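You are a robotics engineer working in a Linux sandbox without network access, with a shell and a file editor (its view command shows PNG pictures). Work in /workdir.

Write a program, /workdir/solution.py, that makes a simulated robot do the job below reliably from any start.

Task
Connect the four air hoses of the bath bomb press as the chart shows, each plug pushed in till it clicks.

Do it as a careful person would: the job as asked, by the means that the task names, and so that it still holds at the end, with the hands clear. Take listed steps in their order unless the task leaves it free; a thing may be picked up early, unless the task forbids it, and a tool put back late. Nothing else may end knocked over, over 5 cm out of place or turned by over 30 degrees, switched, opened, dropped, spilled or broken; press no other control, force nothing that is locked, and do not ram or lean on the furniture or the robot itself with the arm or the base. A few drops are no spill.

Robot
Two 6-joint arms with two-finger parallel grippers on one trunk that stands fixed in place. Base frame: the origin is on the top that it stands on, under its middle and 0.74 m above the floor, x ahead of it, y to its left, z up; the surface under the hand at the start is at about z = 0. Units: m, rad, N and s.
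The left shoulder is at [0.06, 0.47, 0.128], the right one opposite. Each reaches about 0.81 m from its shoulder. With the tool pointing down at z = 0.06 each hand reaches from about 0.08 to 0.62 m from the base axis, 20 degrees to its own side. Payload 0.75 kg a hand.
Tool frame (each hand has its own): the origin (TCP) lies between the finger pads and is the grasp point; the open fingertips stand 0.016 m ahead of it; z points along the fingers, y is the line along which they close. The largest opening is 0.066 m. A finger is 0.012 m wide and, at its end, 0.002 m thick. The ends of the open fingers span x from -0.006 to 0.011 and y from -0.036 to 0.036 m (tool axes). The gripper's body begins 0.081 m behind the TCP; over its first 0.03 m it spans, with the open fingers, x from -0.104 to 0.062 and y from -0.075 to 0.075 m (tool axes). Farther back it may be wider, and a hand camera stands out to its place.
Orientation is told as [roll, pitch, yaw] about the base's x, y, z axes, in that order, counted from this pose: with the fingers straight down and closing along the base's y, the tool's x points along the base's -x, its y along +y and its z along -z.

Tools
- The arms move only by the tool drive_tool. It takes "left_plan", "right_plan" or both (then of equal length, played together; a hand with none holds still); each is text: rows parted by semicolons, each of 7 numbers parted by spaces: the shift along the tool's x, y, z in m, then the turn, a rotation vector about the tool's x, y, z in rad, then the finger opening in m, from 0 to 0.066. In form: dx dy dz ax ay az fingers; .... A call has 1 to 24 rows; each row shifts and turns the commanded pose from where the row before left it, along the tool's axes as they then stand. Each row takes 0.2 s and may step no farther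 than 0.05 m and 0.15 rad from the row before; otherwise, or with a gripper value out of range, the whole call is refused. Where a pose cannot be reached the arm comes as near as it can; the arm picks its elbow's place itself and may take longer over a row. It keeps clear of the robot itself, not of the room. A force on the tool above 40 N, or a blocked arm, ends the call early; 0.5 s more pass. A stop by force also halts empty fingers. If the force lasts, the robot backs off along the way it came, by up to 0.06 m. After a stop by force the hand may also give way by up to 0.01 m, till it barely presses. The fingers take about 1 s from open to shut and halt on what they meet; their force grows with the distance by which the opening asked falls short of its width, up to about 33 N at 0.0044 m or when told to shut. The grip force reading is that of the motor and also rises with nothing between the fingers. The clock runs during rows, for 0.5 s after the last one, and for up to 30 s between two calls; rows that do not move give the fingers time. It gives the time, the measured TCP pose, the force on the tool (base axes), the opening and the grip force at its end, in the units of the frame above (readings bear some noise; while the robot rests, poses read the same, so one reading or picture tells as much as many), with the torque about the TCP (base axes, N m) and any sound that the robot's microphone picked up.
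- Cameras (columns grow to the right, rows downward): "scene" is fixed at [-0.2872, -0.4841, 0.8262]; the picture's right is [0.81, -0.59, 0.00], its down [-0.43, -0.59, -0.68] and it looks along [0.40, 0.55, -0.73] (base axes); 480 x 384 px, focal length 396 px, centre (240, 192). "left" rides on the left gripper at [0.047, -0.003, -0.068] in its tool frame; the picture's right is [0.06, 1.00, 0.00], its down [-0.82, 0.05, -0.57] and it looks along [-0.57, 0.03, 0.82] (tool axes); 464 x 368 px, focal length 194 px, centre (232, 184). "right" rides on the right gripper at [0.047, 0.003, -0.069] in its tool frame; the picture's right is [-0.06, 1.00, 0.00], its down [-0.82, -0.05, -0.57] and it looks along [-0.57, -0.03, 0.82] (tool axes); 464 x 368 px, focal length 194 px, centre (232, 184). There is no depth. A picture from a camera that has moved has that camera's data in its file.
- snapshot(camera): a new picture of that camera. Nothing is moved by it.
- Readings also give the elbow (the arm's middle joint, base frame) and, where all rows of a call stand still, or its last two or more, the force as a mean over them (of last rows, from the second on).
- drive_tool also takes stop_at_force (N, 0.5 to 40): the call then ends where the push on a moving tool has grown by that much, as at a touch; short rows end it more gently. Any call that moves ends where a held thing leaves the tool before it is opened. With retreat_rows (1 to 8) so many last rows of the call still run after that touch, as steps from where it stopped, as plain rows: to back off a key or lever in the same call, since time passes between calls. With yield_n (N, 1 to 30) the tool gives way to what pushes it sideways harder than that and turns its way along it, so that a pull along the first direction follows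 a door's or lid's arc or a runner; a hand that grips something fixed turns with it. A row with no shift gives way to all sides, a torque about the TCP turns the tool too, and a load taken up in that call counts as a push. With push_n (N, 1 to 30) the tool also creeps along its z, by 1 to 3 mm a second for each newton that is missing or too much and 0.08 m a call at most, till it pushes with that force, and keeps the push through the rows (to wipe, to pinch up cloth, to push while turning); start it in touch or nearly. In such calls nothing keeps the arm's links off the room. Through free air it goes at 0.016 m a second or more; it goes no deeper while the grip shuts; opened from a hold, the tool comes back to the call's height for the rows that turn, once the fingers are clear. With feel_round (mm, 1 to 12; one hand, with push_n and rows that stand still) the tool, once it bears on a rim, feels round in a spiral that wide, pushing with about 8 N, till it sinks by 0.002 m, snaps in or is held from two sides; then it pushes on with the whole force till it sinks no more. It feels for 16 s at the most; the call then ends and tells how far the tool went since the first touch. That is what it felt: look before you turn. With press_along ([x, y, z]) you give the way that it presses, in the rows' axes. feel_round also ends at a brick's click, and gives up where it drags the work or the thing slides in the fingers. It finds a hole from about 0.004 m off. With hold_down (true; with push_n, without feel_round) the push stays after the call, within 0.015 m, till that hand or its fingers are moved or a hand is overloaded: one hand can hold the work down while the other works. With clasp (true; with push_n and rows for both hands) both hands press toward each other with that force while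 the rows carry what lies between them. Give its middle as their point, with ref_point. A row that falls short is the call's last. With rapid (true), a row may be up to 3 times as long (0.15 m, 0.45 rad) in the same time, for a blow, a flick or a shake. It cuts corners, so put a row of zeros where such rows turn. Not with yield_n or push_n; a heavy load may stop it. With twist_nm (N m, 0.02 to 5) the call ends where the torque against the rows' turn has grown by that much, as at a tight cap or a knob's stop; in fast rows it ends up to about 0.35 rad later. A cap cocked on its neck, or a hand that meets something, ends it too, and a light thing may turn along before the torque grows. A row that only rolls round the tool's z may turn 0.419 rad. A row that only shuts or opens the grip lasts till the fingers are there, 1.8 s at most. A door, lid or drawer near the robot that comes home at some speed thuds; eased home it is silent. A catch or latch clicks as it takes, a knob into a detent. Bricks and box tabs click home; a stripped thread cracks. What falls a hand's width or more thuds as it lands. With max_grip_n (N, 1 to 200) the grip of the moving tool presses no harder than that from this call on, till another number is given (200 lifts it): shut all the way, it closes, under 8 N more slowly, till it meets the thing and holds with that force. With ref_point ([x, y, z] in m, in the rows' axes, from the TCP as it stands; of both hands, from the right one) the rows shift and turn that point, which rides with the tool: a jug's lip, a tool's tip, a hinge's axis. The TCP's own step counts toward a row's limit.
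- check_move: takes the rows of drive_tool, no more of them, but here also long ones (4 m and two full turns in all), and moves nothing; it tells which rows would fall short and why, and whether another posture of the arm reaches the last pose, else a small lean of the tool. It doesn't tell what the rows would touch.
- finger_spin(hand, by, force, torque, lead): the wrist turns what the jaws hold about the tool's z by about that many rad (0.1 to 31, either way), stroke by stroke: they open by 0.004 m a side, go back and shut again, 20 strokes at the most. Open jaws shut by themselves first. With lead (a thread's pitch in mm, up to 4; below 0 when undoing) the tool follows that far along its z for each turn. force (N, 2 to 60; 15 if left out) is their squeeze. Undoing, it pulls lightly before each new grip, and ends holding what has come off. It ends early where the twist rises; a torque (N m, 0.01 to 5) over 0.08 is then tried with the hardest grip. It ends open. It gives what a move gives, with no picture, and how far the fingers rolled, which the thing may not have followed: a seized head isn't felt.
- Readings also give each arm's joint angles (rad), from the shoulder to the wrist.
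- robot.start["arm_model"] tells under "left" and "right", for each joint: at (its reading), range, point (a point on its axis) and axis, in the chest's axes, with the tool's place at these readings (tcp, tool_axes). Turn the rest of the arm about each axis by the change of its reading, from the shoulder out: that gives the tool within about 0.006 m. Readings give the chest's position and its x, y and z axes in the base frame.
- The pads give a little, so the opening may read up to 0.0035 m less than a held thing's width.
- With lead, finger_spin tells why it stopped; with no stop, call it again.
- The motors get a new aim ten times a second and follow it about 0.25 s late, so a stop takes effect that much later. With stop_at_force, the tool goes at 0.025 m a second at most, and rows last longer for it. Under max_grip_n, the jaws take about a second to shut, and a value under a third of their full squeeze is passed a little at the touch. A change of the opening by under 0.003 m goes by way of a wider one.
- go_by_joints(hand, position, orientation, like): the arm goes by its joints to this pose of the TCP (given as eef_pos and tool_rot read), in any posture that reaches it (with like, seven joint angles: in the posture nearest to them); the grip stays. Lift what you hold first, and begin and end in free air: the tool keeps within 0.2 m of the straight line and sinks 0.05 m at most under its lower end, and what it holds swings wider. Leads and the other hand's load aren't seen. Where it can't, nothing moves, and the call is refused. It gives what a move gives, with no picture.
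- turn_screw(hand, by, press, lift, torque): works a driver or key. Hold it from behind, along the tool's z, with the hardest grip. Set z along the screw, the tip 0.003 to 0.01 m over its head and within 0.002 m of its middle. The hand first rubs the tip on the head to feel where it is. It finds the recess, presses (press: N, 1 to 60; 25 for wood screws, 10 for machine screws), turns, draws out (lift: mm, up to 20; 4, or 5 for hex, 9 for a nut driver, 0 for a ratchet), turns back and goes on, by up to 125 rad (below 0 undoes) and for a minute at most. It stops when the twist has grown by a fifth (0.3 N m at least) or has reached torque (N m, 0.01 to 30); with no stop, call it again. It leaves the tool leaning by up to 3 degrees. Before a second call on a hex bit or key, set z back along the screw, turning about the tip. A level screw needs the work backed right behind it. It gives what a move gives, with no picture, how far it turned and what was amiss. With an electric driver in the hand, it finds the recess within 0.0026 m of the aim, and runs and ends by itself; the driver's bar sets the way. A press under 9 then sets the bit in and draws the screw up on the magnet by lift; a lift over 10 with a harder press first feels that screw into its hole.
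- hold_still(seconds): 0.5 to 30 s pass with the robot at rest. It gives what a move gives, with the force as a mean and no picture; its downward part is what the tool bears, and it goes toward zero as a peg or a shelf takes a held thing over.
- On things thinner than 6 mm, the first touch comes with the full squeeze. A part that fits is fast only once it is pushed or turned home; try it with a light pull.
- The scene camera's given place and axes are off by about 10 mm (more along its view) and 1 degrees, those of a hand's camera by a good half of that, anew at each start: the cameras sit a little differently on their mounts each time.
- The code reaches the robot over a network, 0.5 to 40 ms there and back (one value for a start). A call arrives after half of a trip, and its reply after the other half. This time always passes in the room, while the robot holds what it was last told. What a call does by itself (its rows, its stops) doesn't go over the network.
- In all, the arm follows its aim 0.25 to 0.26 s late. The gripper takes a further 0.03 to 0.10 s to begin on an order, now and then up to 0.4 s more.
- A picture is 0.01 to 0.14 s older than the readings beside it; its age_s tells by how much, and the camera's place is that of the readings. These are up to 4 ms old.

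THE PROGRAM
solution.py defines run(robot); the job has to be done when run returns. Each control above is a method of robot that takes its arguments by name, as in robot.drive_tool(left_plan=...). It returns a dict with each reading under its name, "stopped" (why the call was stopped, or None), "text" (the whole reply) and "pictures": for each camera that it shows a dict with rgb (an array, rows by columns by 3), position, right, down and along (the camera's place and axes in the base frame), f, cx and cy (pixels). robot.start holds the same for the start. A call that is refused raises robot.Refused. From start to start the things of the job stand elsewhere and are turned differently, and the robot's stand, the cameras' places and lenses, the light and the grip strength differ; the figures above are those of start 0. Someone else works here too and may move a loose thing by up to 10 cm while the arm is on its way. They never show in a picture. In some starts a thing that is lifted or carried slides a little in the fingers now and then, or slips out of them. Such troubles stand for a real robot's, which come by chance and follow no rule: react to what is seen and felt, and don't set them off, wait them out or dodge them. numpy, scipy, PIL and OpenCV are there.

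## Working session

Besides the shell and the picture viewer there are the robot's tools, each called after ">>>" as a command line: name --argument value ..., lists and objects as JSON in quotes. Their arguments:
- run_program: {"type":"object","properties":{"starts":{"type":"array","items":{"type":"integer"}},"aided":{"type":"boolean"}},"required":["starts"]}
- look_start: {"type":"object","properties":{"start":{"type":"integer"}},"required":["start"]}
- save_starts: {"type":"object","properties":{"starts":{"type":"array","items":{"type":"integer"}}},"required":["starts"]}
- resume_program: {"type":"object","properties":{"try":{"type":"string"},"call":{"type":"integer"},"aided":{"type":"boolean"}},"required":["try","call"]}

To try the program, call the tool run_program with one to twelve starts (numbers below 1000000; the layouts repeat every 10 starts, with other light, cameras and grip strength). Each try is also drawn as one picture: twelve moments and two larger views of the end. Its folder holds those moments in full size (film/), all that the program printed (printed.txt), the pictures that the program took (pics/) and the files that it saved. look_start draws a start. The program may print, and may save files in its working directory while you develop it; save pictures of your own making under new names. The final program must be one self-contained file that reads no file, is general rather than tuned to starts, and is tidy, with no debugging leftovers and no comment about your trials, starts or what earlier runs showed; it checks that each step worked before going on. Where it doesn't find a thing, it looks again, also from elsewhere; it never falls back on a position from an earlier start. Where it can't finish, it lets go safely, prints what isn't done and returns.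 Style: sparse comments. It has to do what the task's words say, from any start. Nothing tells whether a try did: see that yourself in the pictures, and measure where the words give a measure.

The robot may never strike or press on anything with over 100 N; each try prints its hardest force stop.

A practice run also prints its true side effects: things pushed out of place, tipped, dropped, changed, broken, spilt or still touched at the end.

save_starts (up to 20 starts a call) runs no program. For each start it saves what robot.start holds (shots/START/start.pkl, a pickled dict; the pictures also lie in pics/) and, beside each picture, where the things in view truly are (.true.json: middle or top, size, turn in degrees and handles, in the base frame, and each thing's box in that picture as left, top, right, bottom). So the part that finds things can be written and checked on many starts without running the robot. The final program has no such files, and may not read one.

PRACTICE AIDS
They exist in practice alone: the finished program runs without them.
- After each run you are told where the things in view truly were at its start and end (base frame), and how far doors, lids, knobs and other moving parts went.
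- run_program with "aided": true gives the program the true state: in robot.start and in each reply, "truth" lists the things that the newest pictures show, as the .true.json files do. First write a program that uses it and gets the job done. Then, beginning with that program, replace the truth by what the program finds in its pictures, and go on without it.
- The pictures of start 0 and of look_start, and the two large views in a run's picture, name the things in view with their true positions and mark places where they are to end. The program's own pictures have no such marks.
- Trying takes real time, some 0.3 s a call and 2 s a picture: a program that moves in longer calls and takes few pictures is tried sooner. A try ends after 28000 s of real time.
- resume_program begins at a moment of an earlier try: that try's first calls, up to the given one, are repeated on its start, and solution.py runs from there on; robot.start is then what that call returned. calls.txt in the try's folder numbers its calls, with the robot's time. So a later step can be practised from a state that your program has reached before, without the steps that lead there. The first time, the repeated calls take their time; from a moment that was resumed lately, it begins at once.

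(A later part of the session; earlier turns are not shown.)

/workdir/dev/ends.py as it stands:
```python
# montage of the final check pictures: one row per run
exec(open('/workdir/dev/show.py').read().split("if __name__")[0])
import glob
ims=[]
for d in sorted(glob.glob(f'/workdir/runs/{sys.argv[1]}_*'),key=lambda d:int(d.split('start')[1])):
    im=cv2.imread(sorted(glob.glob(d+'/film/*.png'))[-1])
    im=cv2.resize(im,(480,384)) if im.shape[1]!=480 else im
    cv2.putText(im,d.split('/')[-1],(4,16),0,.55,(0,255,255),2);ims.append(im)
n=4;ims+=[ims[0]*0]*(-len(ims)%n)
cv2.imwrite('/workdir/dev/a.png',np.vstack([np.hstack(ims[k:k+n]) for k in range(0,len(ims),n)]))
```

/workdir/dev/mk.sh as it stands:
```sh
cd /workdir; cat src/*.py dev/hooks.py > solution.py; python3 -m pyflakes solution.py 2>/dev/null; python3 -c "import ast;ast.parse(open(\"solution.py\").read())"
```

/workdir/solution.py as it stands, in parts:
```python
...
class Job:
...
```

>>> run_program --starts '[120,121,122,123,124,125,126,127,128,129]'

```text
start 120: the program ran to its end; ended at 842 s after 609 calls; force stops 0; side effects: none; picture: runs/028_start120/film.png
truly, at the start (base frame, m): black air hose middle [0.102, -0.077, 0.005]; black hose plug middle [0.078, 0.042, 0.007], turned 1.0 degrees; black hose plug middle [0.119, 0.042, 0.007], turned 0.0 degrees; yellow air hose middle [0.154, -0.113, 0.004]; yellow hose plug middle [0.157, 0.005, 0.007], turned -8.0 degrees; yellow hose plug middle [0.196, -0.002, 0.007], turned -8.0 degrees; red air hose middle [0.119, -0.015, 0.004]; red hose plug middle [0.11, 0.134, 0.007], turned -2.0 degrees; red hose plug middle [0.15, 0.132, 0.007], turned -2.0 degrees; blue air hose middle [0.155, -0.278, 0.003];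 bath bomb press middle [0.355, 0.013, 0.144], turned -89.0 degrees; kitchen roll middle [0.384, 0.44, 0.115], turned 110.0 degrees
truly, at the end (base frame, m): black air hose middle [0.218, 0.223, 0.018]; black hose plug middle [0.251, 0.236, 0.045], turned 93.0 degrees; black hose plug middle [0.252, 0.146, 0.045], turned -89.0 degrees; yellow air hose middle [0.214, 0.101, 0.032]; yellow hose plug middle [0.253, 0.096, 0.045], turned -89.0 degrees; yellow hose plug middle [0.255, 0.017, 0.045], turned -89.0 degrees; red air hose middle [0.17, -0.131, 0.016]; red hose plug middle [0.256, -0.028, 0.045], turned -86.0 degrees; red hose plug middle [0.259, -0.209, 0.045], turned 92.0 degrees; blue air hose middle [0.159, -0.127, 0.023]; blue hose plug middle [0.256, -0.073, 0.046], turned -90.0 degrees; blue hose plug middle [0.258, -0.153, 0.045], turned -89.0 degrees; kitchen roll middle [0.384, 0.44, 0.115], turned 110.0 degrees; box lid middle [0.394, 0.59, 0.057], turned -95.0 degrees; gift box middle [0.394, 0.59, 0.029], turned -95.0 degrees; bath bomb press middle [0.355, 0.013, 0.144], turned -89.0 degrees
seated 8 cpu 49

start 121: the program ran to its end; ended at 484 s after 362 calls; force stops 0; side effects: none; picture: runs/028_start121/film.png
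truly, at the start (base frame, m): black air hose middle [0.225, 0.006, 0.003]; black hose plug middle [0.183, 0.12, 0.007], turned 10.0 degrees; black hose plug middle [0.225, 0.125, 0.007], turned 9.0 degrees; yellow air hose middle [0.17, -0.077, 0.003]; yellow hose plug middle [0.151, 0.042, 0.007], turned 1.0 degrees; yellow hose plug middle [0.171, 0.035, 0.007], turned 13.0 degrees; red air hose middle [0.104, -0.199, 0.005]; red hose plug middle [0.062, -0.056, 0.007], turned 11.0 degrees; red hose plug middle [0.102, -0.049, 0.007], turned 11.0 degrees; blue air hose middle [0.163, -0.266, 0.014]; blue hose plug middle [0.066, -0.299, 0.007], turned 91.0 degrees; blue hose plug middle [0.066, -0.26, 0.008], turned 88.0 degrees; bath bomb press middle [0.398, 0.017, 0.144], turned -90.0 degrees; kitchen roll middle [0.434, 0.44, 0.115], turned 110.0 degrees
truly, at the end (base frame, m): black air hose middle [0.19, 0.172, 0.019]; black hose plug middle [0.297, 0.242, 0.045], turned -90.0 degrees; black hose plug middle [0.298, 0.152, 0.045], turned -90.0 degrees; yellow air hose middle [0.185, 0.066, 0.024]; yellow hose plug middle [0.297, 0.102, 0.045], turned -90.0 degrees; yellow hose plug middle [0.298, 0.022, 0.045], turned -90.0 degrees; red air hose middle [0.165, -0.116, 0.015]; red hose plug middle [0.298, -0.023, 0.045], turned -92.0 degrees; red hose plug middle [0.298, -0.203, 0.045], turned -93.0 degrees; blue air hose middle [0.207, -0.11, 0.025]; blue hose plug middle [0.298, -0.068, 0.045], turned 91.0 degrees; blue hose plug middle [0.298, -0.148, 0.045], turned 88.0 degrees; kitchen roll middle [0.434, 0.44, 0.115], turned 110.0 degrees; box lid middle [0.444, 0.59, 0.057], turned -95.0 degrees; gift box middle [0.444, 0.59, 0.029], turned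 -95.0 degrees
seated 8 cpu 28

start 122: the program ran to its end; ended at 559 s after 441 calls; force stops 0; side effects: none; picture: runs/028_start122/film.png
truly, at the start (base frame, m): black air hose middle [0.211, -0.057, 0.003]; black hose plug middle [0.145, 0.042, 0.007], turned 26.0 degrees; black hose plug middle [0.181, 0.06, 0.007], turned 26.0 degrees; yellow air hose middle [0.192, -0.133, 0.005]; yellow hose plug middle [0.199, -0.016, 0.007], turned -8.0 degrees; yellow hose plug middle [0.241, -0.024, 0.007], turned -8.0 degrees; red air hose middle [0.035, -0.191, 0.003]; red hose plug middle [0.07, -0.047, 0.007], turned -19.0 degrees; red hose plug middle [0.108, -0.06, 0.007], turned -19.0 degrees; blue air hose middle [0.195, -0.323, 0.003]; blue hose plug middle [0.094, -0.354, 0.007], turned 99.0 degrees; blue hose plug middle [0.089, -0.312, 0.007], turned 97.0 degrees; bath bomb press middle [0.38, 0.011, 0.144], turned -88.0 degrees; kitchen roll middle [0.434, 0.39, 0.115], turned 110.0 degrees
truly, at the end (base frame, m): black air hose middle [0.179, 0.146, 0.017]; black hose plug middle [0.272, 0.233, 0.045], turned -88.0 degrees; black hose plug middle [0.276, 0.143, 0.045], turned -88.0 degrees; yellow air hose middle [0.166, 0.042, 0.022]; yellow hose plug middle [0.277, 0.093, 0.045], turned -88.0 degrees; yellow hose plug middle [0.28, 0.013, 0.045], turned -88.0 degrees; red air hose middle [0.147, -0.131, 0.015]; red hose plug middle [0.282, -0.032, 0.045], turned -88.0 degrees; red hose plug middle [0.289, -0.212, 0.045], turned -87.0 degrees; blue air hose middle [0.203, -0.121, 0.026]; blue hose plug middle [0.284, -0.077, 0.045], turned -90.0 degrees; blue hose plug middle [0.286, -0.157, 0.045], turned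 -88.0 degrees; kitchen roll middle [0.434, 0.39, 0.115], turned 110.0 degrees; box lid middle [0.444, 0.54, 0.057], turned -95.0 degrees; gift box middle [0.444, 0.54, 0.029], turned -95.0 degrees; box lid middle [0.334, 0.67, 0.057], turned -86.0 degrees
seated 8 cpu 33

start 123: the program ran to its end; ended at 619 s after 444 calls; force stops 0; side effects: none; picture: runs/028_start123/film.png
truly, at the start (base frame, m): black air hose middle [0.207, 0.107, 0.003]; black hose plug middle [0.162, 0.221, 0.007], turned 11.0 degrees; black hose plug middle [0.202, 0.226, 0.007], turned 12.0 degrees; yellow air hose middle [0.222, -0.08, 0.007]; yellow hose plug middle [0.177, 0.033, 0.008], turned 20.0 degrees; yellow hose plug middle [0.219, 0.034, 0.009], turned 1.0 degrees; red air hose middle [0.159, 0.028, 0.003]; red hose plug middle [0.072, 0.148, 0.007], turned 32.0 degrees; red hose plug middle [0.106, 0.169, 0.007], turned 32.0 degrees; blue air hose middle [0.183, -0.297, 0.003]; blue hose plug middle [0.082, -0.266, 0.007], turned 64.0 degrees; blue hose plug middle [0.102, -0.228, 0.007], turned 63.0 degrees; bath bomb press middle [0.379, 0.07, 0.144], turned -86.0 degrees; kitchen roll middle [0.434, 0.49, 0.115], turned 110.0 degrees
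truly, at the end (base frame, m): black air hose middle [0.178, 0.187, 0.018]; black hose plug middle [0.263, 0.286, 0.045], turned -84.0 degrees; black hose plug middle [0.269, 0.197, 0.045], turned -83.0 degrees; yellow air hose middle [0.181, 0.066, 0.02]; yellow hose plug middle [0.273, 0.147, 0.045], turned -85.0 degrees; yellow hose plug middle [0.279, 0.067, 0.045], turned -86.0 degrees; red air hose middle [0.166, -0.087, 0.017]; red hose plug middle [0.283, 0.022, 0.045], turned 93.0 degrees; red hose plug middle [0.296, -0.157, 0.045], turned -87.0 degrees; blue air hose middle [0.193, -0.087, 0.023]; blue hose plug middle [0.284, -0.022, 0.046], turned -87.0 degrees; blue hose plug middle [0.29, -0.102, 0.045], turned -86.0 degrees; kitchen roll middle [0.434, 0.49, 0.115], turned 110.0 degrees; bath bomb press middle [0.379, 0.07, 0.144], turned -86.0 degrees
seated 8 cpu 36

start 124: the program ran to its end; ended at 687 s after 522 calls; force stops 0; side effects: none; picture: runs/028_start124/film.png
truly, at the start (base frame, m): black air hose middle [0.165, -0.017, 0.003]; black hose plug middle [0.176, 0.103, 0.007], turned -13.0 degrees; black hose plug middle [0.215, 0.093, 0.007], turned -14.0 degrees; yellow air hose middle [0.203, -0.132, 0.003]; yellow hose plug middle [0.201, -0.015, 0.008], turned 1.0 degrees; yellow hose plug middle [0.238, -0.019, 0.007], turned -7.0 degrees; red air hose middle [0.085, -0.204, 0.003]; red hose plug middle [0.064, -0.056, 0.007], turned 1.0 degrees; red hose plug middle [0.104, -0.055, 0.007], turned 1.0 degrees; blue air hose middle [0.184, -0.337, 0.004]; blue hose plug middle [0.079, -0.356, 0.007], turned 90.0 degrees; blue hose plug middle [0.081, -0.307, 0.008], turned 85.0 degrees; bath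 bomb press middle [0.407, -0.022, 0.144], turned -94.0 degrees; kitchen roll middle [0.434, 0.39, 0.115], turned 110.0 degrees
truly, at the end (base frame, m): black air hose middle [0.207, 0.152, 0.021]; black hose plug middle [0.322, 0.209, 0.045], turned -93.0 degrees; black hose plug middle [0.316, 0.119, 0.045], turned -93.0 degrees; yellow air hose middle [0.198, 0.023, 0.022]; yellow hose plug middle [0.312, 0.069, 0.045], turned -93.0 degrees; yellow hose plug middle [0.308, -0.011, 0.045], turned -93.0 degrees; red air hose middle [0.186, -0.144, 0.016]; red hose plug middle [0.305, -0.056, 0.045], turned 86.0 degrees; red hose plug middle [0.293, -0.235, 0.045], turned -91.0 degrees; blue air hose middle [0.218, -0.129, 0.027]; blue hose plug middle [0.302, -0.101, 0.046], turned -99.0 degrees; blue hose plug middle [0.296, -0.181, 0.045], turned -94.0 degrees; kitchen roll middle [0.434, 0.39, 0.115], turned 110.0 degrees; bath bomb press middle [0.407, -0.022, 0.144], turned -94.0 degrees
seated 8 cpu 38

start 125: the program ran to its end; ended at 589 s after 422 calls; force stops 0; side effects: none; picture: runs/028_start125/film.png
truly, at the start (base frame, m): black air hose middle [0.11, 0.0, 0.003]; black hose plug middle [0.152, 0.114, 0.007], turned -29.0 degrees; black hose plug middle [0.186, 0.094, 0.007], turned -29.0 degrees; yellow air hose middle [0.242, -0.235, 0.004]; yellow hose plug middle [0.207, -0.122, 0.007], turned 9.0 degrees; yellow hose plug middle [0.247, -0.116, 0.007], turned 9.0 degrees; red air hose middle [0.061, -0.227, 0.003]; red hose plug middle [0.059, -0.079, 0.011], turned 0.0 degrees; red hose plug middle [0.102, -0.082, 0.008], turned -7.0 degrees; blue air hose middle [0.189, -0.301, 0.004]; blue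 hose plug middle [0.093, -0.349, 0.007], turned 108.0 degrees; blue hose plug middle [0.088, -0.318, 0.007], turned 115.0 degrees; bath bomb press middle [0.387, -0.033, 0.144], turned -89.0 degrees; kitchen roll middle [0.434, 0.39, 0.115], turned 110.0 degrees
truly, at the end (base frame, m): black air hose middle [0.175, 0.138, 0.015]; black hose plug middle [0.282, 0.19, 0.045], turned -87.0 degrees; black hose plug middle [0.284, 0.1, 0.045], turned -87.0 degrees; yellow air hose middle [0.177, 0.018, 0.018]; yellow hose plug middle [0.284, 0.049, 0.045], turned -88.0 degrees; yellow hose plug middle [0.287, -0.03, 0.045], turned -86.0 degrees; red air hose middle [0.153, -0.169, 0.014]; red hose plug middle [0.287, -0.075, 0.045], turned -88.0 degrees; red hose plug middle [0.292, -0.255, 0.045], turned -88.0 degrees; blue air hose middle [0.215, -0.132, 0.027]; blue hose plug middle [0.29, -0.121, 0.045], turned 91.0 degrees; blue hose plug middle [0.291, -0.2, 0.045], turned 93.0 degrees; kitchen roll middle [0.434, 0.39, 0.115], turned 110.0 degrees; bath bomb press middle [0.387, -0.033, 0.144], turned -89.0 degrees
seated 8 cpu 33

start 126: the program ran to its end; ended at 635 s after 479 calls; force stops 0; side effects: none; picture: runs/028_start126/film.png
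truly, at the start (base frame, m): black air hose middle [0.139, 0.051, 0.005]; black hose plug middle [0.155, 0.169, 0.007], turned -15.0 degrees; black hose plug middle [0.193, 0.159, 0.007], turned -15.0 degrees; yellow air hose middle [0.175, -0.038, 0.006]; yellow hose plug middle [0.204, 0.076, 0.007], turned -22.0 degrees; yellow hose plug middle [0.241, 0.061, 0.007], turned -22.0 degrees; red air hose middle [0.134, 0.01, 0.004]; red hose plug middle [0.101, 0.156, 0.007], turned 21.0 degrees; blue air hose middle [0.197, -0.298, 0.003]; blue hose plug middle [0.091, -0.296, 0.007], turned 80.0 degrees; blue hose plug middle [0.1, -0.254, 0.007], turned 78.0 degrees; bath bomb press middle [0.411, 0.084, 0.144], turned -93.0 degrees; kitchen roll middle [0.434, 0.49, 0.115], turned 110.0 degrees
truly, at the end (base frame, m): black air hose middle [0.23, 0.221, 0.021]; black hose plug middle [0.325, 0.314, 0.045], turned -92.0 degrees; black hose plug middle [0.318, 0.225, 0.045], turned -92.0 degrees; yellow air hose middle [0.23, 0.083, 0.021]; yellow hose plug middle [0.315, 0.175, 0.045], turned -93.0 degrees; yellow hose plug middle [0.31, 0.095, 0.045], turned -93.0 degrees; red air hose middle [0.183, -0.035, 0.014]; red hose plug middle [0.298, -0.13, 0.045], turned -93.0 degrees; red hose plug middle [0.308, 0.05, 0.045], turned 79.0 degrees; blue air hose middle [0.205, -0.039, 0.023]; blue hose plug middle [0.306, 0.005, 0.045], turned -94.0 degrees; blue hose plug middle [0.301, -0.075, 0.045], turned -95.0 degrees; kitchen roll middle [0.434, 0.49, 0.115], turned 110.0 degrees; bath bomb press middle [0.411, 0.084, 0.144], turned -93.0 degrees; box lid middle [0.444, 0.64, 0.057], turned -95.0 degrees; gift box middle [0.444, 0.64, 0.029], turned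 -95.0 degrees
seated 8 cpu 37

start 127: the program ran to its end; ended at 518 s after 370 calls; force stops 0; side effects: none; picture: runs/028_start127/film.png
truly, at the start (base frame, m): black air hose middle [0.141, 0.065, 0.003]; black hose plug middle [0.129, 0.185, 0.007], turned -3.0 degrees; black hose plug middle [0.169, 0.183, 0.007], turned -3.0 degrees; yellow air hose middle [0.275, -0.07, 0.003]; yellow hose plug middle [0.2, 0.021, 0.007], turned 31.0 degrees; yellow hose plug middle [0.235, 0.041, 0.007], turned 30.0 degrees; red air hose middle [0.078, -0.059, 0.003]; red hose plug middle [0.071, 0.089, 0.007], turned -2.0 degrees; red hose plug middle [0.11, 0.087, 0.007], turned -2.0 degrees; blue air hose middle [0.168, -0.274, 0.003]; blue hose plug middle [0.062, -0.273, 0.007], turned 81.0 degrees; blue hose plug middle [0.071, -0.231, 0.007], turned 79.0 degrees; kitchen roll middle [0.434, 0.49, 0.115], turned 110.0 degrees; bath bomb press middle [0.412, 0.104, 0.144], turned -87.0 degrees; box lid middle [0.444, 0.64, 0.057], turned -95.0 degrees; gift box middle [0.444, 0.64, 0.029], turned -95.0 degrees
truly, at the end (base frame, m): black air hose middle [0.192, 0.252, 0.021]; black hose plug middle [0.3, 0.323, 0.045], turned -86.0 degrees; black hose plug middle [0.304, 0.233, 0.045], turned -87.0 degrees; yellow air hose middle [0.205, 0.112, 0.021]; yellow hose plug middle [0.307, 0.183, 0.045], turned -86.0 degrees; yellow hose plug middle [0.311, 0.104, 0.045], turned -87.0 degrees; red air hose middle [0.181, -0.046, 0.016]; red hose plug middle [0.312, 0.058, 0.045], turned -86.0 degrees; red hose plug middle [0.325, -0.121, 0.045], turned -86.0 degrees; blue air hose middle [0.223, -0.042, 0.023]; blue hose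 plug middle [0.318, 0.014, 0.046], turned -88.0 degrees; blue hose plug middle [0.323, -0.066, 0.045], turned -87.0 degrees; kitchen roll middle [0.434, 0.49, 0.115], turned 110.0 degrees; bath bomb press middle [0.412, 0.104, 0.144], turned -87.0 degrees; box lid middle [0.444, 0.64, 0.057], turned -95.0 degrees; gift box middle [0.444, 0.64, 0.029], turned -95.0 degrees
seated 8 cpu 26

start 128: the program ran to its end; ended at 578 s after 470 calls; force stops 0; side effects: none; picture: runs/028_start128/film.png
truly, at the start (base frame, m): black air hose middle [0.132, 0.041, 0.003]; black hose plug middle [0.105, 0.158, 0.007], turned 5.0 degrees; black hose plug middle [0.144, 0.161, 0.007], turned 5.0 degrees; yellow air hose middle [0.168, 0.09, 0.007]; yellow hose plug middle [0.197, 0.205, 0.007], turned -26.0 degrees; yellow hose plug middle [0.233, 0.188, 0.007], turned -26.0 degrees; red air hose middle [0.082, -0.092, 0.003]; red hose plug middle [0.059, 0.056, 0.007], turned 1.0 degrees; red hose plug middle [0.099, 0.057, 0.007], turned 1.0 degrees; blue air hose middle [0.156, -0.276, 0.003]; blue hose plug middle [0.055, -0.257, 0.007], turned 73.0 degrees; blue hose plug middle [0.057, -0.241, 0.007], turned 78.0 degrees; bath bomb press middle [0.38, 0.045, 0.144], turned -92.0 degrees; kitchen roll middle [0.434, 0.49, 0.115], turned 110.0 degrees
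truly, at the end (base frame, m): black air hose middle [0.175, 0.213, 0.019]; black hose plug middle [0.286, 0.273, 0.045], turned -92.0 degrees; black hose plug middle [0.283, 0.183, 0.045], turned -92.0 degrees; yellow air hose middle [0.176, 0.07, 0.019]; yellow hose plug middle [0.283, 0.133, 0.045], turned -89.0 degrees; yellow hose plug middle [0.28, 0.053, 0.045], turned -92.0 degrees; red air hose middle [0.14, -0.096, 0.014]; red hose plug middle [0.279, 0.008, 0.045], turned -92.0 degrees; red hose plug middle [0.272, -0.171, 0.045], turned 89.0 degrees; blue air hose middle [0.183, -0.072, 0.024]; blue hose plug middle [0.275, -0.116, 0.045], turned -92.0 degrees; blue hose plug middle [0.278, -0.036, 0.045], turned -93.0 degrees; kitchen roll middle [0.434, 0.49, 0.115], turned 110.0 degrees; bath bomb press middle [0.38, 0.045, 0.144], turned -92.0 degrees; box lid middle [0.444, 0.64, 0.057], turned -95.0 degrees; gift box middle [0.444, 0.64, 0.029], turned -95.0 degrees
seated 8 cpu 37

start 129: the program ran to its end; ended at 568 s after 452 calls; force stops 0; side effects: none; picture: runs/028_start129/film.png
truly, at the start (base frame, m): black air hose middle [0.213, 0.048, 0.005]; black hose plug middle [0.163, 0.157, 0.007], turned 15.0 degrees; black hose plug middle [0.201, 0.167, 0.007], turned 15.0 degrees; yellow air hose middle [0.214, -0.094, 0.003]; yellow hose plug middle [0.187, 0.022, 0.007], turned 5.0 degrees; yellow hose plug middle [0.227, 0.024, 0.007], turned 4.0 degrees; red air hose middle [0.064, -0.074, 0.003]; red hose plug middle [0.064, 0.074, 0.007], turned -5.0 degrees; red hose plug middle [0.104, 0.071, 0.007], turned -5.0 degrees; blue air hose middle [0.208, -0.285, 0.003]; blue hose plug middle [0.102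, -0.284, 0.007], turned 81.0 degrees; blue hose plug middle [0.111, -0.242, 0.007], turned 79.0 degrees; bath bomb press middle [0.371, 0.067, 0.144], turned -92.0 degrees; kitchen roll middle [0.434, 0.49, 0.115], turned 110.0 degrees; box lid middle [0.444, 0.64, 0.057], turned -95.0 degrees
truly, at the end (base frame, m): black air hose middle [0.17, 0.23, 0.019]; black hose plug middle [0.28, 0.296, 0.045], turned -92.0 degrees; black hose plug middle [0.276, 0.206, 0.045], turned -92.0 degrees; yellow air hose middle [0.158, 0.122, 0.025]; yellow hose plug middle [0.273, 0.156, 0.045], turned -92.0 degrees; yellow hose plug middle [0.271, 0.077, 0.045], turned -92.0 degrees; red air hose middle [0.155, -0.054, 0.019]; red hose plug middle [0.27, 0.031, 0.045], turned 87.0 degrees; red hose plug middle [0.262, -0.148, 0.045], turned -92.0 degrees; blue air hose middle [0.167, -0.058, 0.024]; blue hose plug middle [0.268, -0.013, 0.045], turned -93.0 degrees; blue hose plug middle [0.264, -0.093, 0.045], turned -93.0 degrees; kitchen roll middle [0.434, 0.49, 0.115], turned 110.0 degrees; bath bomb press middle [0.371, 0.067, 0.144], turned -92.0 degrees; box lid middle [0.444, 0.64, 0.057], turned -95.0 degrees; gift box middle [0.444, 0.64, 0.029], turned -95.0 degrees
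seated 8 cpu 33
```

```bash
cd /workdir; python3 dev/sum.py 028; python3 dev/ends.py 028
```

```text
028_start120  | 35 bla L(117,42,90)s20>1 PICKFAIL(0.0299) | 55 bla L(117,40,90)s20>1 [up 0.18] ok | 125 bla none [LAY ASIDE] | 170 bla L(106,250,-128)s0>0 ok | 206 yel [ABOVE red] | 214 red R(168,128,82)s-10>7 [up 0.21] ok | 258 red R(105,124,90)s0>4 ok | 302 yel L(194,-3,82)s-30>3 PICKFAIL(0.02) | 327 yel [DRAW OUT] [drawn False] [DRAW OUT] HOSEr | 353 yel [DRAW OUT] HOSEr | 386 yel [DRAW OUT] HOSEr | 411 yel R(267,-304,90)s-20>3 ok | 456 yel [DRAW OUT] HOSEl | 480 yel L(150,-30,-8)s10>2 ok | 511 blu R(45,-273,-173)s0>6 ok | 550 blu R(51,-318,-158)s10>5 ok 

028_start121  | 35 bla L(222,126,98)s0>1 ok | 69 bla L(166,166,90)s0>0 ok | 100 yel L(146,42,90)s-30>2 PICKFAIL(0.0285) | 117 yel L(128,39,82)s0>2 ok | 158 yel L(159,44,90)s-10>3 ok | 198 red R(98,-52,98)s0>7 ok | 232 red R(58,-60,98)s10>4 ok | 266 blu R(120,-104,105)s0>6 ok | 303 blu R(51,-140,128)s10>5 ok 

028_start122  | 35 bla L(186,62,112)s-20>1 ok | 77 bla L(144,48,98)s-20>0 ok | 117 yel L(236,26,90)s-10>3 ok | 151 yel L(152,93,82)s0>2 ok | 186 red R(108,-60,68)s-10>7 ok | 222 red none [LAY ASIDE] | 273 red R(147,-34,60)s0>4 ok | 309 blu R(92,-309,-173)s10>6 ok | 351 blu none [LAY ASIDE] HOSEr | 382 blu R(124,-290,-112)s30>5 ok 

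028_start123  | 35 bla L(200,228,98)s-10>1 LEANT4 ok | 69 bla L(159,220,90)s-10>0 ok | 104 yel L(165,44,98)s-20>2 [up 0.21] ok | 149 yel none [LAY ASIDE] HOSEl | 174 yel L(214,68,105)s-20>3 ok | 206 red [DRAW OUT] HOSEr | 235 red [DRAW OUT] HOSEr | 258 red none [LAY ASIDE] HOSEr | 281 red R(219,-135,82)s0>7 ok | 313 red R(156,-106,60)s-10>4 ok | 347 blu R(96,-225,150)s-10>6 ok | 385 blu R(69,-267,-165)s0>5 ok 

028_start124  | 35 bla L(216,94,75)s-10>1 ok | 73 bla L(174,108,60)s0>0 ok | 105 yel R(242,-20,82)s-10>3 ok | 141 yel L(210,26,38)s20>2 ok | 176 red R(106,-57,90)s-20>7 ok | 207 red R(66,-56,90)s20>4 LEANT8 PUSHFAIL [red plug for valve A: the plug sits badly in the fingers] EMPTY4 | 252 red R(74,-44,90)s20>4 [HEARD thud] [red plug for valve A: row 6 (right hand): the held thing left the tool] EMPTY4 | 285 red none [LAY ASIDE] HOSEl | 343 red R(126,-90,23)s0>4 ok | 377 blu [DRAW OUT] HOSEr | 403 blu R(206,-288,135)s-10>6 ok | 433 blu none [LAY ASIDE] HOSEr | 464 blu R(210,-290,-67)s10>5 ok 

028_start125  | 35 bla L(180,93,60)s0>1 ok | 75 bla L(144,120,45)s-10>0 ok | 107 yel R(243,-118,98)s-20>3 ok | 142 yel R(195,-106,82)s-10>2 ok | 181 red R(96,-86,82)s0>7 [up 0.21] ok | 217 red R(56,-78,90)s0>4 ok | 247 blu [DRAW OUT] HOSEl | 276 blu [DRAW OUT] HOSEl | 302 blu R(118,30,-105)s30>6 PICKFAIL(0.0405) [blue stuck: out of reach] | 327 blu R(182,21,-90)s10>5 ok | 362 blu R(117,28,-173)s-20>6 ok 

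028_start126  | 35 bla L(196,156,75)s0>1 ok | 77 bla L(154,172,60)s0>0 ok | 114 yel L(249,60,45)s-10>3 ok | 151 yel L(248,116,30)s-10>2 ok | 182 red [DRAW OUT] HOSEr PICKFAIL(0.0004) | 208 red [DRAW OUT] HOSEr | 246 red [DRAW OUT] HOSEr PICKFAIL(0.03) | 261 red [DRAW OUT] HOSEr | 297 red R(236,-51,105)s-30>7 ok | 332 red R(183,-74,98)s-20>4 PUSHFAIL ok | 378 blu R(99,-256,165)s0>6 ok | 419 blu R(82,-302,-135)s-10>5 ok 

028_start127  | 35 bla L(172,186,90)s0>1 ok | 67 bla L(129,189,82)s0>0 ok | 104 yel L(243,44,120)s-20>3 ok | 144 yel L(183,45,98)s-10>2 ok | 181 red R(114,87,90)s-10>7 ok | 219 red R(74,88,82)s-10>4 ok | 267 blu R(80,-231,172)s-10>6 ok | 308 blu R(68,-274,-150)s-10>5 ok 

028_start128  | 35 bla [ABOVE yellow] | 44 yel L(236,189,68)s-10>3 ok | 81 yel L(200,204,68)s0>2 ok | 116 bla L(147,162,90)s-10>1 ok | 147 bla L(106,156,90)s-20>0 ok | 183 red R(94,57,98)s20>7 ok | 228 red none [LAY ASIDE] | 298 red L(108,128,82)s-10>4 ok | 340 blu none [LAY ASIDE] HOSEr | 371 blu R(98,-188,158)s-20>6 ok | 409 blu R(56,-232,-150)s-10>5 ok 

028_start129  | 35 bla L(204,168,105)s-10>1 ok | 68 bla L(147,186,75)s0>0 ok | 102 yel L(189,20,98)s-20>2 ok | 135 yel L(232,44,-8)s10>3 ok | 175 red [DRAW OUT] HOSEr | 201 red R(105,-46,75)s-10>7 ok | 240 red none [LAY ASIDE] HOSEl | 310 red L(132,-6,120)s0>4 ok | 352 blu R(129,-244,172)s0>6 ok | 395 blu R(98,-291,-142)s0>5 ok 
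```

View /workdir/dev/a.png

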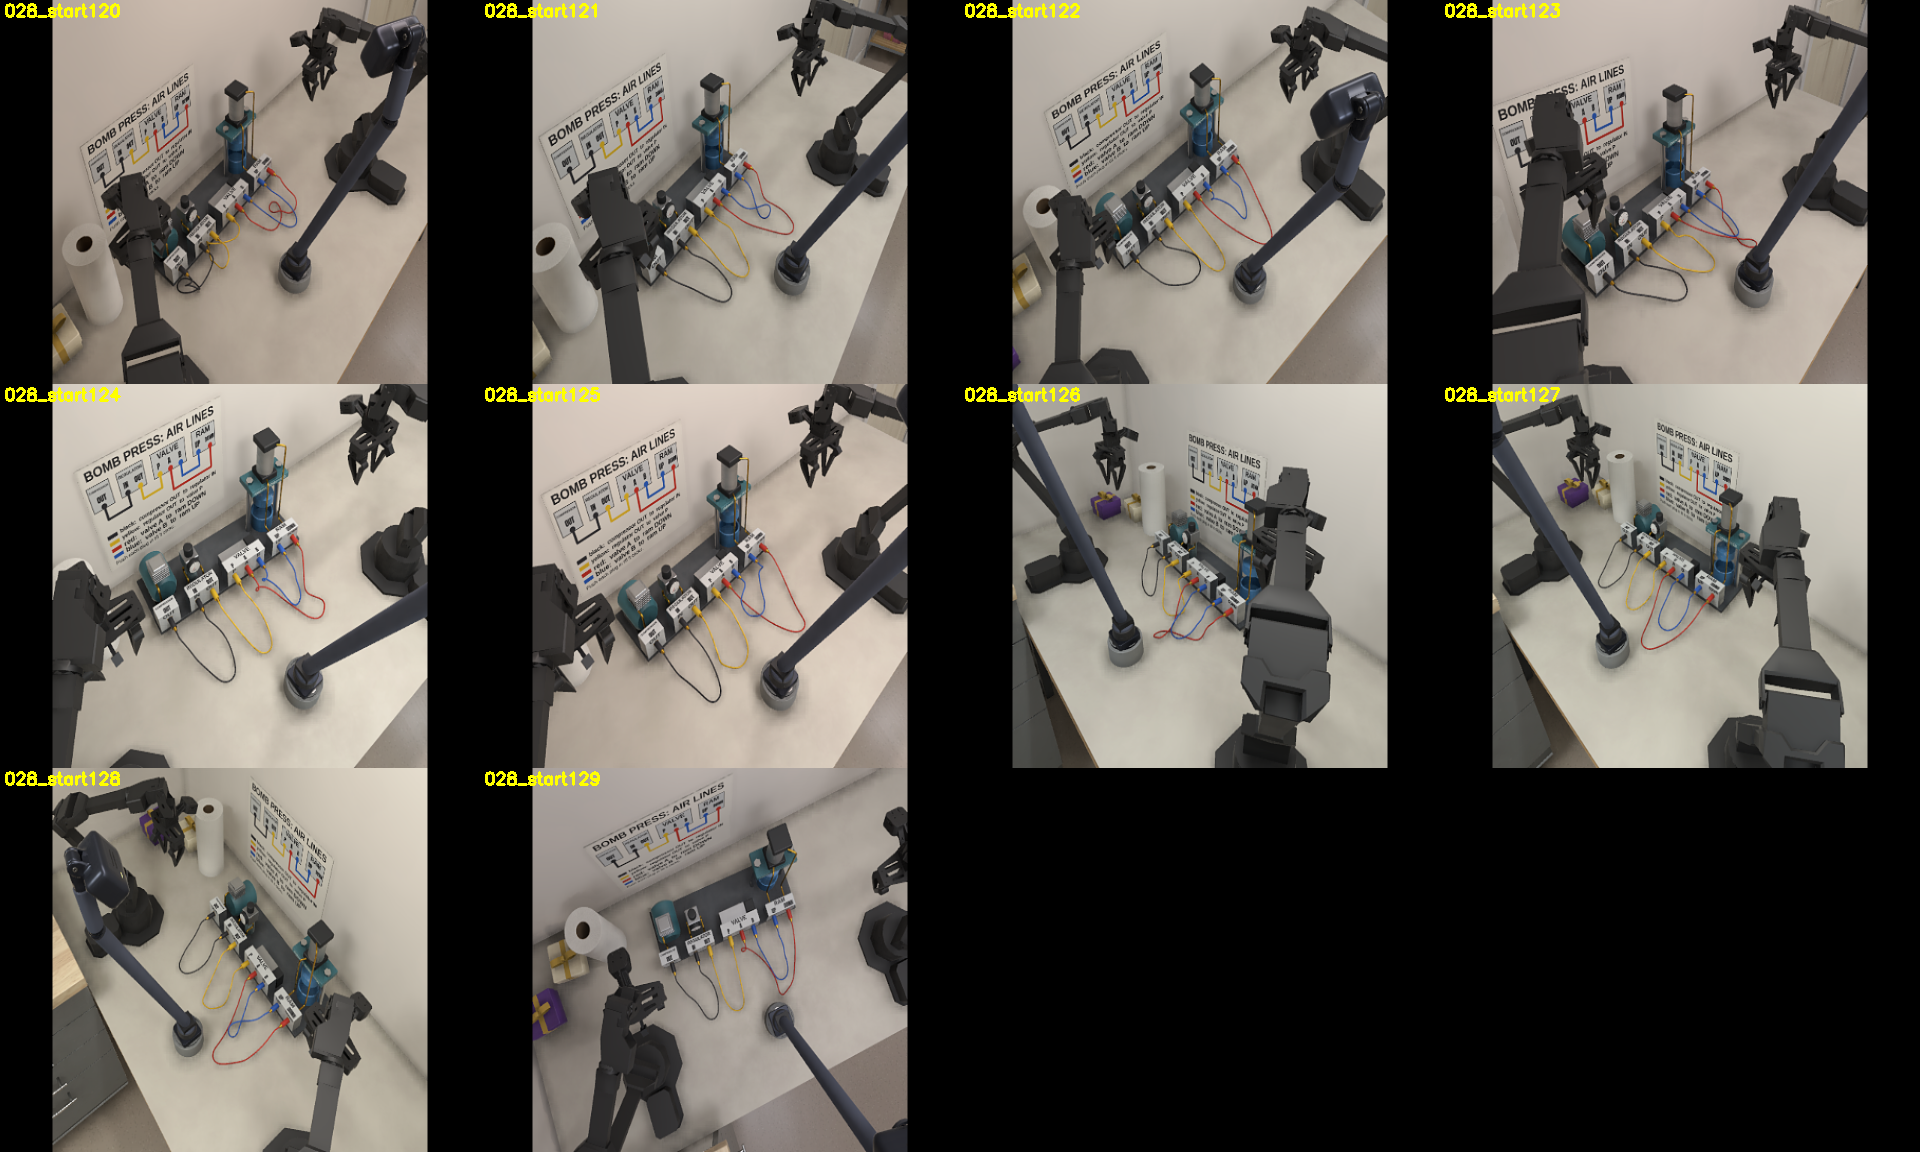

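```bash
cd /workdir; bash dev/mk.sh; cat >> solution.py <<'E'

Job.wait_for=lambda *a:False
E
```

```text
(no output)
```

>>> run_program --starts '[130,140,150,138,148]'

```text
start 130: the program ran to its end; ended at 685 s after 531 calls; force stops 0; side effects: none; picture: runs/029_start130/film.png
truly, at the start (base frame, m): black air hose middle [0.102, -0.077, 0.005]; black hose plug middle [0.078, 0.042, 0.007], turned 1.0 degrees; black hose plug middle [0.119, 0.042, 0.007], turned 0.0 degrees; yellow air hose middle [0.154, -0.113, 0.004]; yellow hose plug middle [0.157, 0.005, 0.007], turned -8.0 degrees; yellow hose plug middle [0.196, -0.002, 0.007], turned -8.0 degrees; red air hose middle [0.119, -0.015, 0.004]; red hose plug middle [0.11, 0.134, 0.007], turned -2.0 degrees; red hose plug middle [0.15, 0.132, 0.007], turned -2.0 degrees; blue air hose middle [0.155, -0.278, 0.003]; bath bomb press middle [0.355, 0.013, 0.144], turned -89.0 degrees; kitchen roll middle [0.384, 0.44, 0.115], turned 110.0 degrees; box lid middle [0.394, 0.59, 0.057], turned -95.0 degrees; gift box middle [0.394, 0.59, 0.029], turned -95.0 degrees
truly, at the end (base frame, m): black air hose middle [0.218, 0.226, 0.017]; black hose plug middle [0.25, 0.236, 0.045], turned -92.0 degrees; black hose plug middle [0.252, 0.146, 0.045], turned -89.0 degrees; yellow air hose middle [0.174, 0.0, 0.018]; yellow hose plug middle [0.253, 0.096, 0.045], turned -89.0 degrees; yellow hose plug middle [0.252, 0.016, 0.045], turned -87.0 degrees; red air hose middle [0.132, -0.12, 0.015]; red hose plug middle [0.256, -0.029, 0.045], turned -90.0 degrees; red hose plug middle [0.258, -0.208, 0.045], turned -87.0 degrees; blue air hose middle [0.161, -0.131,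 0.024]; blue hose plug middle [0.257, -0.073, 0.045], turned -90.0 degrees; blue hose plug middle [0.258, -0.153, 0.045], turned -89.0 degrees; kitchen roll middle [0.384, 0.44, 0.115], turned 110.0 degrees; bath bomb press middle [0.355, 0.013, 0.144], turned -89.0 degrees
seated 8 cpu 40

start 140: the program ran to its end; ended at 660 s after 496 calls; force stops 0; side effects: none; picture: runs/029_start140/film.png
truly, at the start (base frame, m): black air hose middle [0.102, -0.077, 0.005]; black hose plug middle [0.078, 0.042, 0.007], turned 1.0 degrees; black hose plug middle [0.119, 0.042, 0.007], turned 0.0 degrees; yellow air hose middle [0.154, -0.113, 0.004]; yellow hose plug middle [0.157, 0.004, 0.007], turned -8.0 degrees; yellow hose plug middle [0.196, -0.002, 0.007], turned -8.0 degrees; red air hose middle [0.119, -0.015, 0.004]; red hose plug middle [0.11, 0.134, 0.007], turned -2.0 degrees; red hose plug middle [0.15, 0.132, 0.007], turned -2.0 degrees; blue air hose middle [0.155, -0.278, 0.003]; blue hose plug middle [0.055, -0.313, 0.008], turned 102.0 degrees; blue hose plug middle [0.049, -0.272, 0.007], turned 98.0 degrees; bath bomb press middle [0.355, 0.014, 0.144], turned -89.0 degrees; kitchen roll middle [0.384, 0.44, 0.115], turned 110.0 degrees
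truly, at the end (base frame, m): black air hose middle [0.222, 0.179, 0.028]; black hose plug middle [0.25, 0.237, 0.045], turned -89.0 degrees; black hose plug middle [0.253, 0.147, 0.045], turned -89.0 degrees; yellow air hose middle [0.179, -0.002, 0.019]; yellow hose plug middle [0.254, 0.096, 0.045], turned -87.0 degrees; yellow hose plug middle [0.256, 0.017, 0.045], turned -86.0 degrees; red air hose middle [0.123, -0.13, 0.015]; red hose plug middle [0.255, -0.028, 0.045], turned -89.0 degrees; red hose plug middle [0.26, -0.208, 0.045], turned -89.0 degrees; blue air hose middle [0.159, -0.121, 0.023]; blue hose plug middle [0.257, -0.073, 0.046], turned -90.0 degrees; blue hose plug middle [0.258, -0.154, 0.045], turned -89.0 degrees; kitchen roll middle [0.384, 0.44, 0.115], turned 110.0 degrees; box lid middle [0.394, 0.59, 0.057], turned -95.0 degrees; bath bomb press middle [0.355, 0.014, 0.144], turned -89.0 degrees
seated 8 cpu 35

start 150: the program ran to its end; ended at 627 s after 471 calls; force stops 0; side effects: none; picture: runs/029_start150/film.png
truly, at the start (base frame, m): black air hose middle [0.102, -0.077, 0.005]; black hose plug middle [0.078, 0.042, 0.007], turned 1.0 degrees; black hose plug middle [0.119, 0.042, 0.007], turned 0.0 degrees; yellow air hose middle [0.154, -0.113, 0.004]; yellow hose plug middle [0.157, 0.004, 0.007], turned -8.0 degrees; yellow hose plug middle [0.196, -0.002, 0.007], turned -8.0 degrees; red air hose middle [0.119, -0.015, 0.004]; red hose plug middle [0.11, 0.134, 0.007], turned -2.0 degrees; red hose plug middle [0.15, 0.132, 0.007], turned -2.0 degrees; blue air hose middle [0.155, -0.278, 0.003]; blue hose plug middle [0.055, -0.313, 0.008], turned 102.0 degrees; bath bomb press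 middle [0.355, 0.015, 0.144], turned -89.0 degrees; kitchen roll middle [0.384, 0.44, 0.115], turned 110.0 degrees
truly, at the end (base frame, m): black air hose middle [0.189, 0.205, 0.017]; black hose plug middle [0.25, 0.237, 0.045], turned -89.0 degrees; black hose plug middle [0.252, 0.148, 0.045], turned -89.0 degrees; yellow air hose middle [0.155, 0.024, 0.018]; yellow hose plug middle [0.253, 0.097, 0.045], turned -87.0 degrees; yellow hose plug middle [0.255, 0.018, 0.045], turned -88.0 degrees; red air hose middle [0.152, -0.182, 0.015]; red hose plug middle [0.257, -0.027, 0.045], turned -88.0 degrees; red hose plug middle [0.261, -0.207, 0.045], turned -87.0 degrees; blue air hose middle [0.177, -0.121, 0.024]; blue hose plug middle [0.258, -0.072, 0.045], turned -89.0 degrees; blue hose plug middle [0.258, -0.152, 0.045], turned -89.0 degrees; kitchen roll middle [0.384, 0.44, 0.115], turned 110.0 degrees; box lid middle [0.394, 0.59, 0.057], turned -95.0 degrees; gift box middle [0.394, 0.59, 0.029], turned -95.0 degrees; box lid middle [0.284, 0.72, 0.057], turned -86.0 degrees
seated 8 cpu 34

start 138: the program ran to its end; ended at 592 s after 434 calls; force stops 0; side effects: none; picture: runs/029_start138/film.png
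truly, at the start (base frame, m): black air hose middle [0.132, 0.041, 0.003]; black hose plug middle [0.105, 0.158, 0.007], turned 5.0 degrees; black hose plug middle [0.144, 0.161, 0.007], turned 5.0 degrees; yellow air hose middle [0.168, 0.09, 0.007]; yellow hose plug middle [0.197, 0.205, 0.007], turned -26.0 degrees; yellow hose plug middle [0.233, 0.188, 0.007], turned -26.0 degrees; red air hose middle [0.082, -0.092, 0.003]; red hose plug middle [0.099, 0.057, 0.007], turned 1.0 degrees; blue air hose middle [0.156, -0.276, 0.003]; blue hose plug middle [0.055, -0.257, 0.007], turned 73.0 degrees; blue hose plug middle [0.057, -0.241, 0.007], turned 78.0 degrees; bath bomb press middle [0.38, 0.045, 0.144], turned -92.0 degrees; kitchen roll middle [0.434, 0.49, 0.115], turned 110.0 degrees
truly, at the end (base frame, m): black air hose middle [0.232, 0.182, 0.02]; black hose plug middle [0.286, 0.273, 0.045], turned 88.0 degrees; black hose plug middle [0.284, 0.183, 0.045], turned -92.0 degrees; yellow air hose middle [0.172, 0.08, 0.021]; yellow hose plug middle [0.283, 0.133, 0.045], turned -92.0 degrees; yellow hose plug middle [0.28, 0.053, 0.045], turned -91.0 degrees; red air hose middle [0.181, -0.092, 0.024]; red hose plug middle [0.279, 0.009, 0.045], turned 90.0 degrees; red hose plug middle [0.274, -0.171, 0.045], turned -89.0 degrees; blue air hose middle [0.227, -0.101, 0.029]; blue hose plug middle [0.275, -0.117, 0.046], turned 87.0 degrees; blue hose plug middle [0.277, -0.036, 0.045], turned -93.0 degrees; kitchen roll middle [0.434, 0.49, 0.115], turned 110.0 degrees; bath bomb press middle [0.38, 0.045, 0.144], turned -92.0 degrees; box lid middle [0.444, 0.64, 0.057], turned -95.0 degrees; gift box middle [0.444, 0.64, 0.029], turned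 -95.0 degrees
seated 8 cpu 30

start 148: the program ran to its end; ended at 611 s after 435 calls; force stops 0; side effects: none; picture: runs/029_start148/film.png
truly, at the start (base frame, m): black air hose middle [0.132, 0.041, 0.003]; black hose plug middle [0.105, 0.158, 0.007], turned 5.0 degrees; black hose plug middle [0.144, 0.161, 0.007], turned 5.0 degrees; yellow air hose middle [0.168, 0.09, 0.007]; yellow hose plug middle [0.197, 0.205, 0.007], turned -26.0 degrees; yellow hose plug middle [0.233, 0.188, 0.007], turned -26.0 degrees; red air hose middle [0.082, -0.092, 0.003]; red hose plug middle [0.099, 0.057, 0.007], turned 1.0 degrees; blue air hose middle [0.156, -0.276, 0.003]; blue hose plug middle [0.055, -0.257, 0.007], turned 73.0 degrees; blue hose plug middle [0.057, -0.241, 0.007], turned 78.0 degrees; bath bomb press middle [0.38, 0.045, 0.144], turned -92.0 degrees; kitchen roll middle [0.434, 0.49, 0.115], turned 110.0 degrees
truly, at the end (base frame, m): black air hose middle [0.236, 0.181, 0.02]; black hose plug middle [0.286, 0.273, 0.045], turned 88.0 degrees; black hose plug middle [0.284, 0.183, 0.045], turned -92.0 degrees; yellow air hose middle [0.172, 0.077, 0.021]; yellow hose plug middle [0.283, 0.133, 0.045], turned -91.0 degrees; yellow hose plug middle [0.28, 0.054, 0.045], turned -92.0 degrees; red air hose middle [0.139, -0.076, 0.015]; red hose plug middle [0.279, 0.008, 0.045], turned 76.0 degrees; red hose plug middle [0.273, -0.171, 0.045], turned -88.0 degrees; blue air hose middle [0.178, -0.085, 0.022]; blue hose plug middle [0.278, -0.036, 0.045], turned -92.0 degrees; blue hose plug middle [0.275, -0.116, 0.045], turned -93.0 degrees; kitchen roll middle [0.434, 0.49, 0.115], turned 110.0 degrees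; bath bomb press middle [0.38, 0.045, 0.144], turned -92.0 degrees; box lid middle [0.444, 0.64, 0.057], turned -95.0 degrees; gift box middle [0.444, 0.64, 0.029], turned -95.0 degrees
seated 8 cpu 31
```

```bash
cd /workdir; python3 dev/sum.py 029; python3 dev/ends.py 029
```

```text
029_start130  | 44 bla L(117,40,90)s20>1 [up 0.21] ok | 100 bla none [LAY ASIDE] | 146 bla L(108,249,-158)s0>0 ok | 182 yel L(192,-6,82)s-10>3 [yellow plug for valve P: row 5 (left hand): the held thing left the tool] [yellow stuck: out of reach] EMPTY3 | 201 yel L(189,2,82)s0>3 ok | 243 yel L(154,15,52)s-10>2 ok | 275 red [DRAW OUT] HOSEr | 297 red [DRAW OUT] HOSEr | 327 red none [LAY ASIDE] | 355 red R(208,-142,105)s-30>7 LEANT4 ok | 393 red R(120,-154,120)s20>4 ok | 431 blu R(39,-274,-165)s-10>6 ok | 470 blu R(52,-316,-165)s20>5 ok 

029_start138  | 35 bla L(148,162,90)s-10>1 [up 0.21] ok | 71 bla L(75,164,172)s0>0 ok | 105 yel [DRAW OUT] HOSEr | 129 yel L(196,30,68)s0>3 ok | 171 yel L(147,34,60)s-10>2 ok | 206 red [DRAW OUT] HOSEr | 229 red R(114,-56,90)s-20>7 ok | 270 red R(78,-64,98)s-10>4 ok | 306 blu none [LAY ASIDE] HOSEr | 332 blu R(62,-237,172)s0>5 ok | 370 blu R(111,-135,158)s0>6 ok 

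029_start140  | 35 bla L(118,40,90)s20>1 [up 0.18] ok | 77 bla none [LAY ASIDE] | 127 bla L(111,213,165)s10>0 ok | 169 yel L(194,-4,82)s-10>3 ok | 200 yel L(156,15,52)s-10>2 ok | 239 red [DRAW OUT] HOSEr | 261 red [DRAW OUT] HOSEr | 290 red R(180,-158,105)s0>4 ok | 327 red none [LAY ASIDE] | 352 red R(154,-186,120)s20>7 ok | 388 blu R(45,-273,-173)s0>6 ok | 429 blu R(50,-316,-165)s20>5 ok 

029_start148  | 35 bla L(148,162,90)s-10>1 [up 0.21] ok | 76 bla L(75,164,180)s0>0 ok | 111 yel [DRAW OUT] HOSEr | 137 yel L(198,26,68)s-10>3 ok | 181 yel L(160,48,52)s0>2 ok | 213 red [DRAW OUT] HOSEr | 240 red R(150,-56,68)s-10>7 ok | 280 red R(81,-46,98)s10>4 ok | 314 blu R(51,-258,165)s20>5 PICKFAIL(0.0282) | 339 blu R(72,-248,180)s10>6 ok | 379 blu R(45,-270,-165)s-10>5 ok 

029_start150  | 34 bla L(118,38,90)s20>1 [up 0.21] ok | 82 bla L(84,28,-142)s0>0 PICKFAIL(0.0296) | 93 bla L(82,30,-142)s10>0 ok | 130 yel L(194,-4,82)s0>3 ok | 162 yel L(154,2,82)s-30>2 ok | 195 red [DRAW OUT] HOSEr | 223 red [DRAW OUT] HOSEr | 249 red R(138,-168,68)s-10>7 ok | 281 red R(99,-28,82)s20>4 ok | 325 blu [DRAW OUT] HOSEr | 350 blu R(190,-314,112)s10>6 ok | 387 blu none [LAY ASIDE] HOSEr | 413 blu R(152,-188,-128)s30>5 ok 
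```

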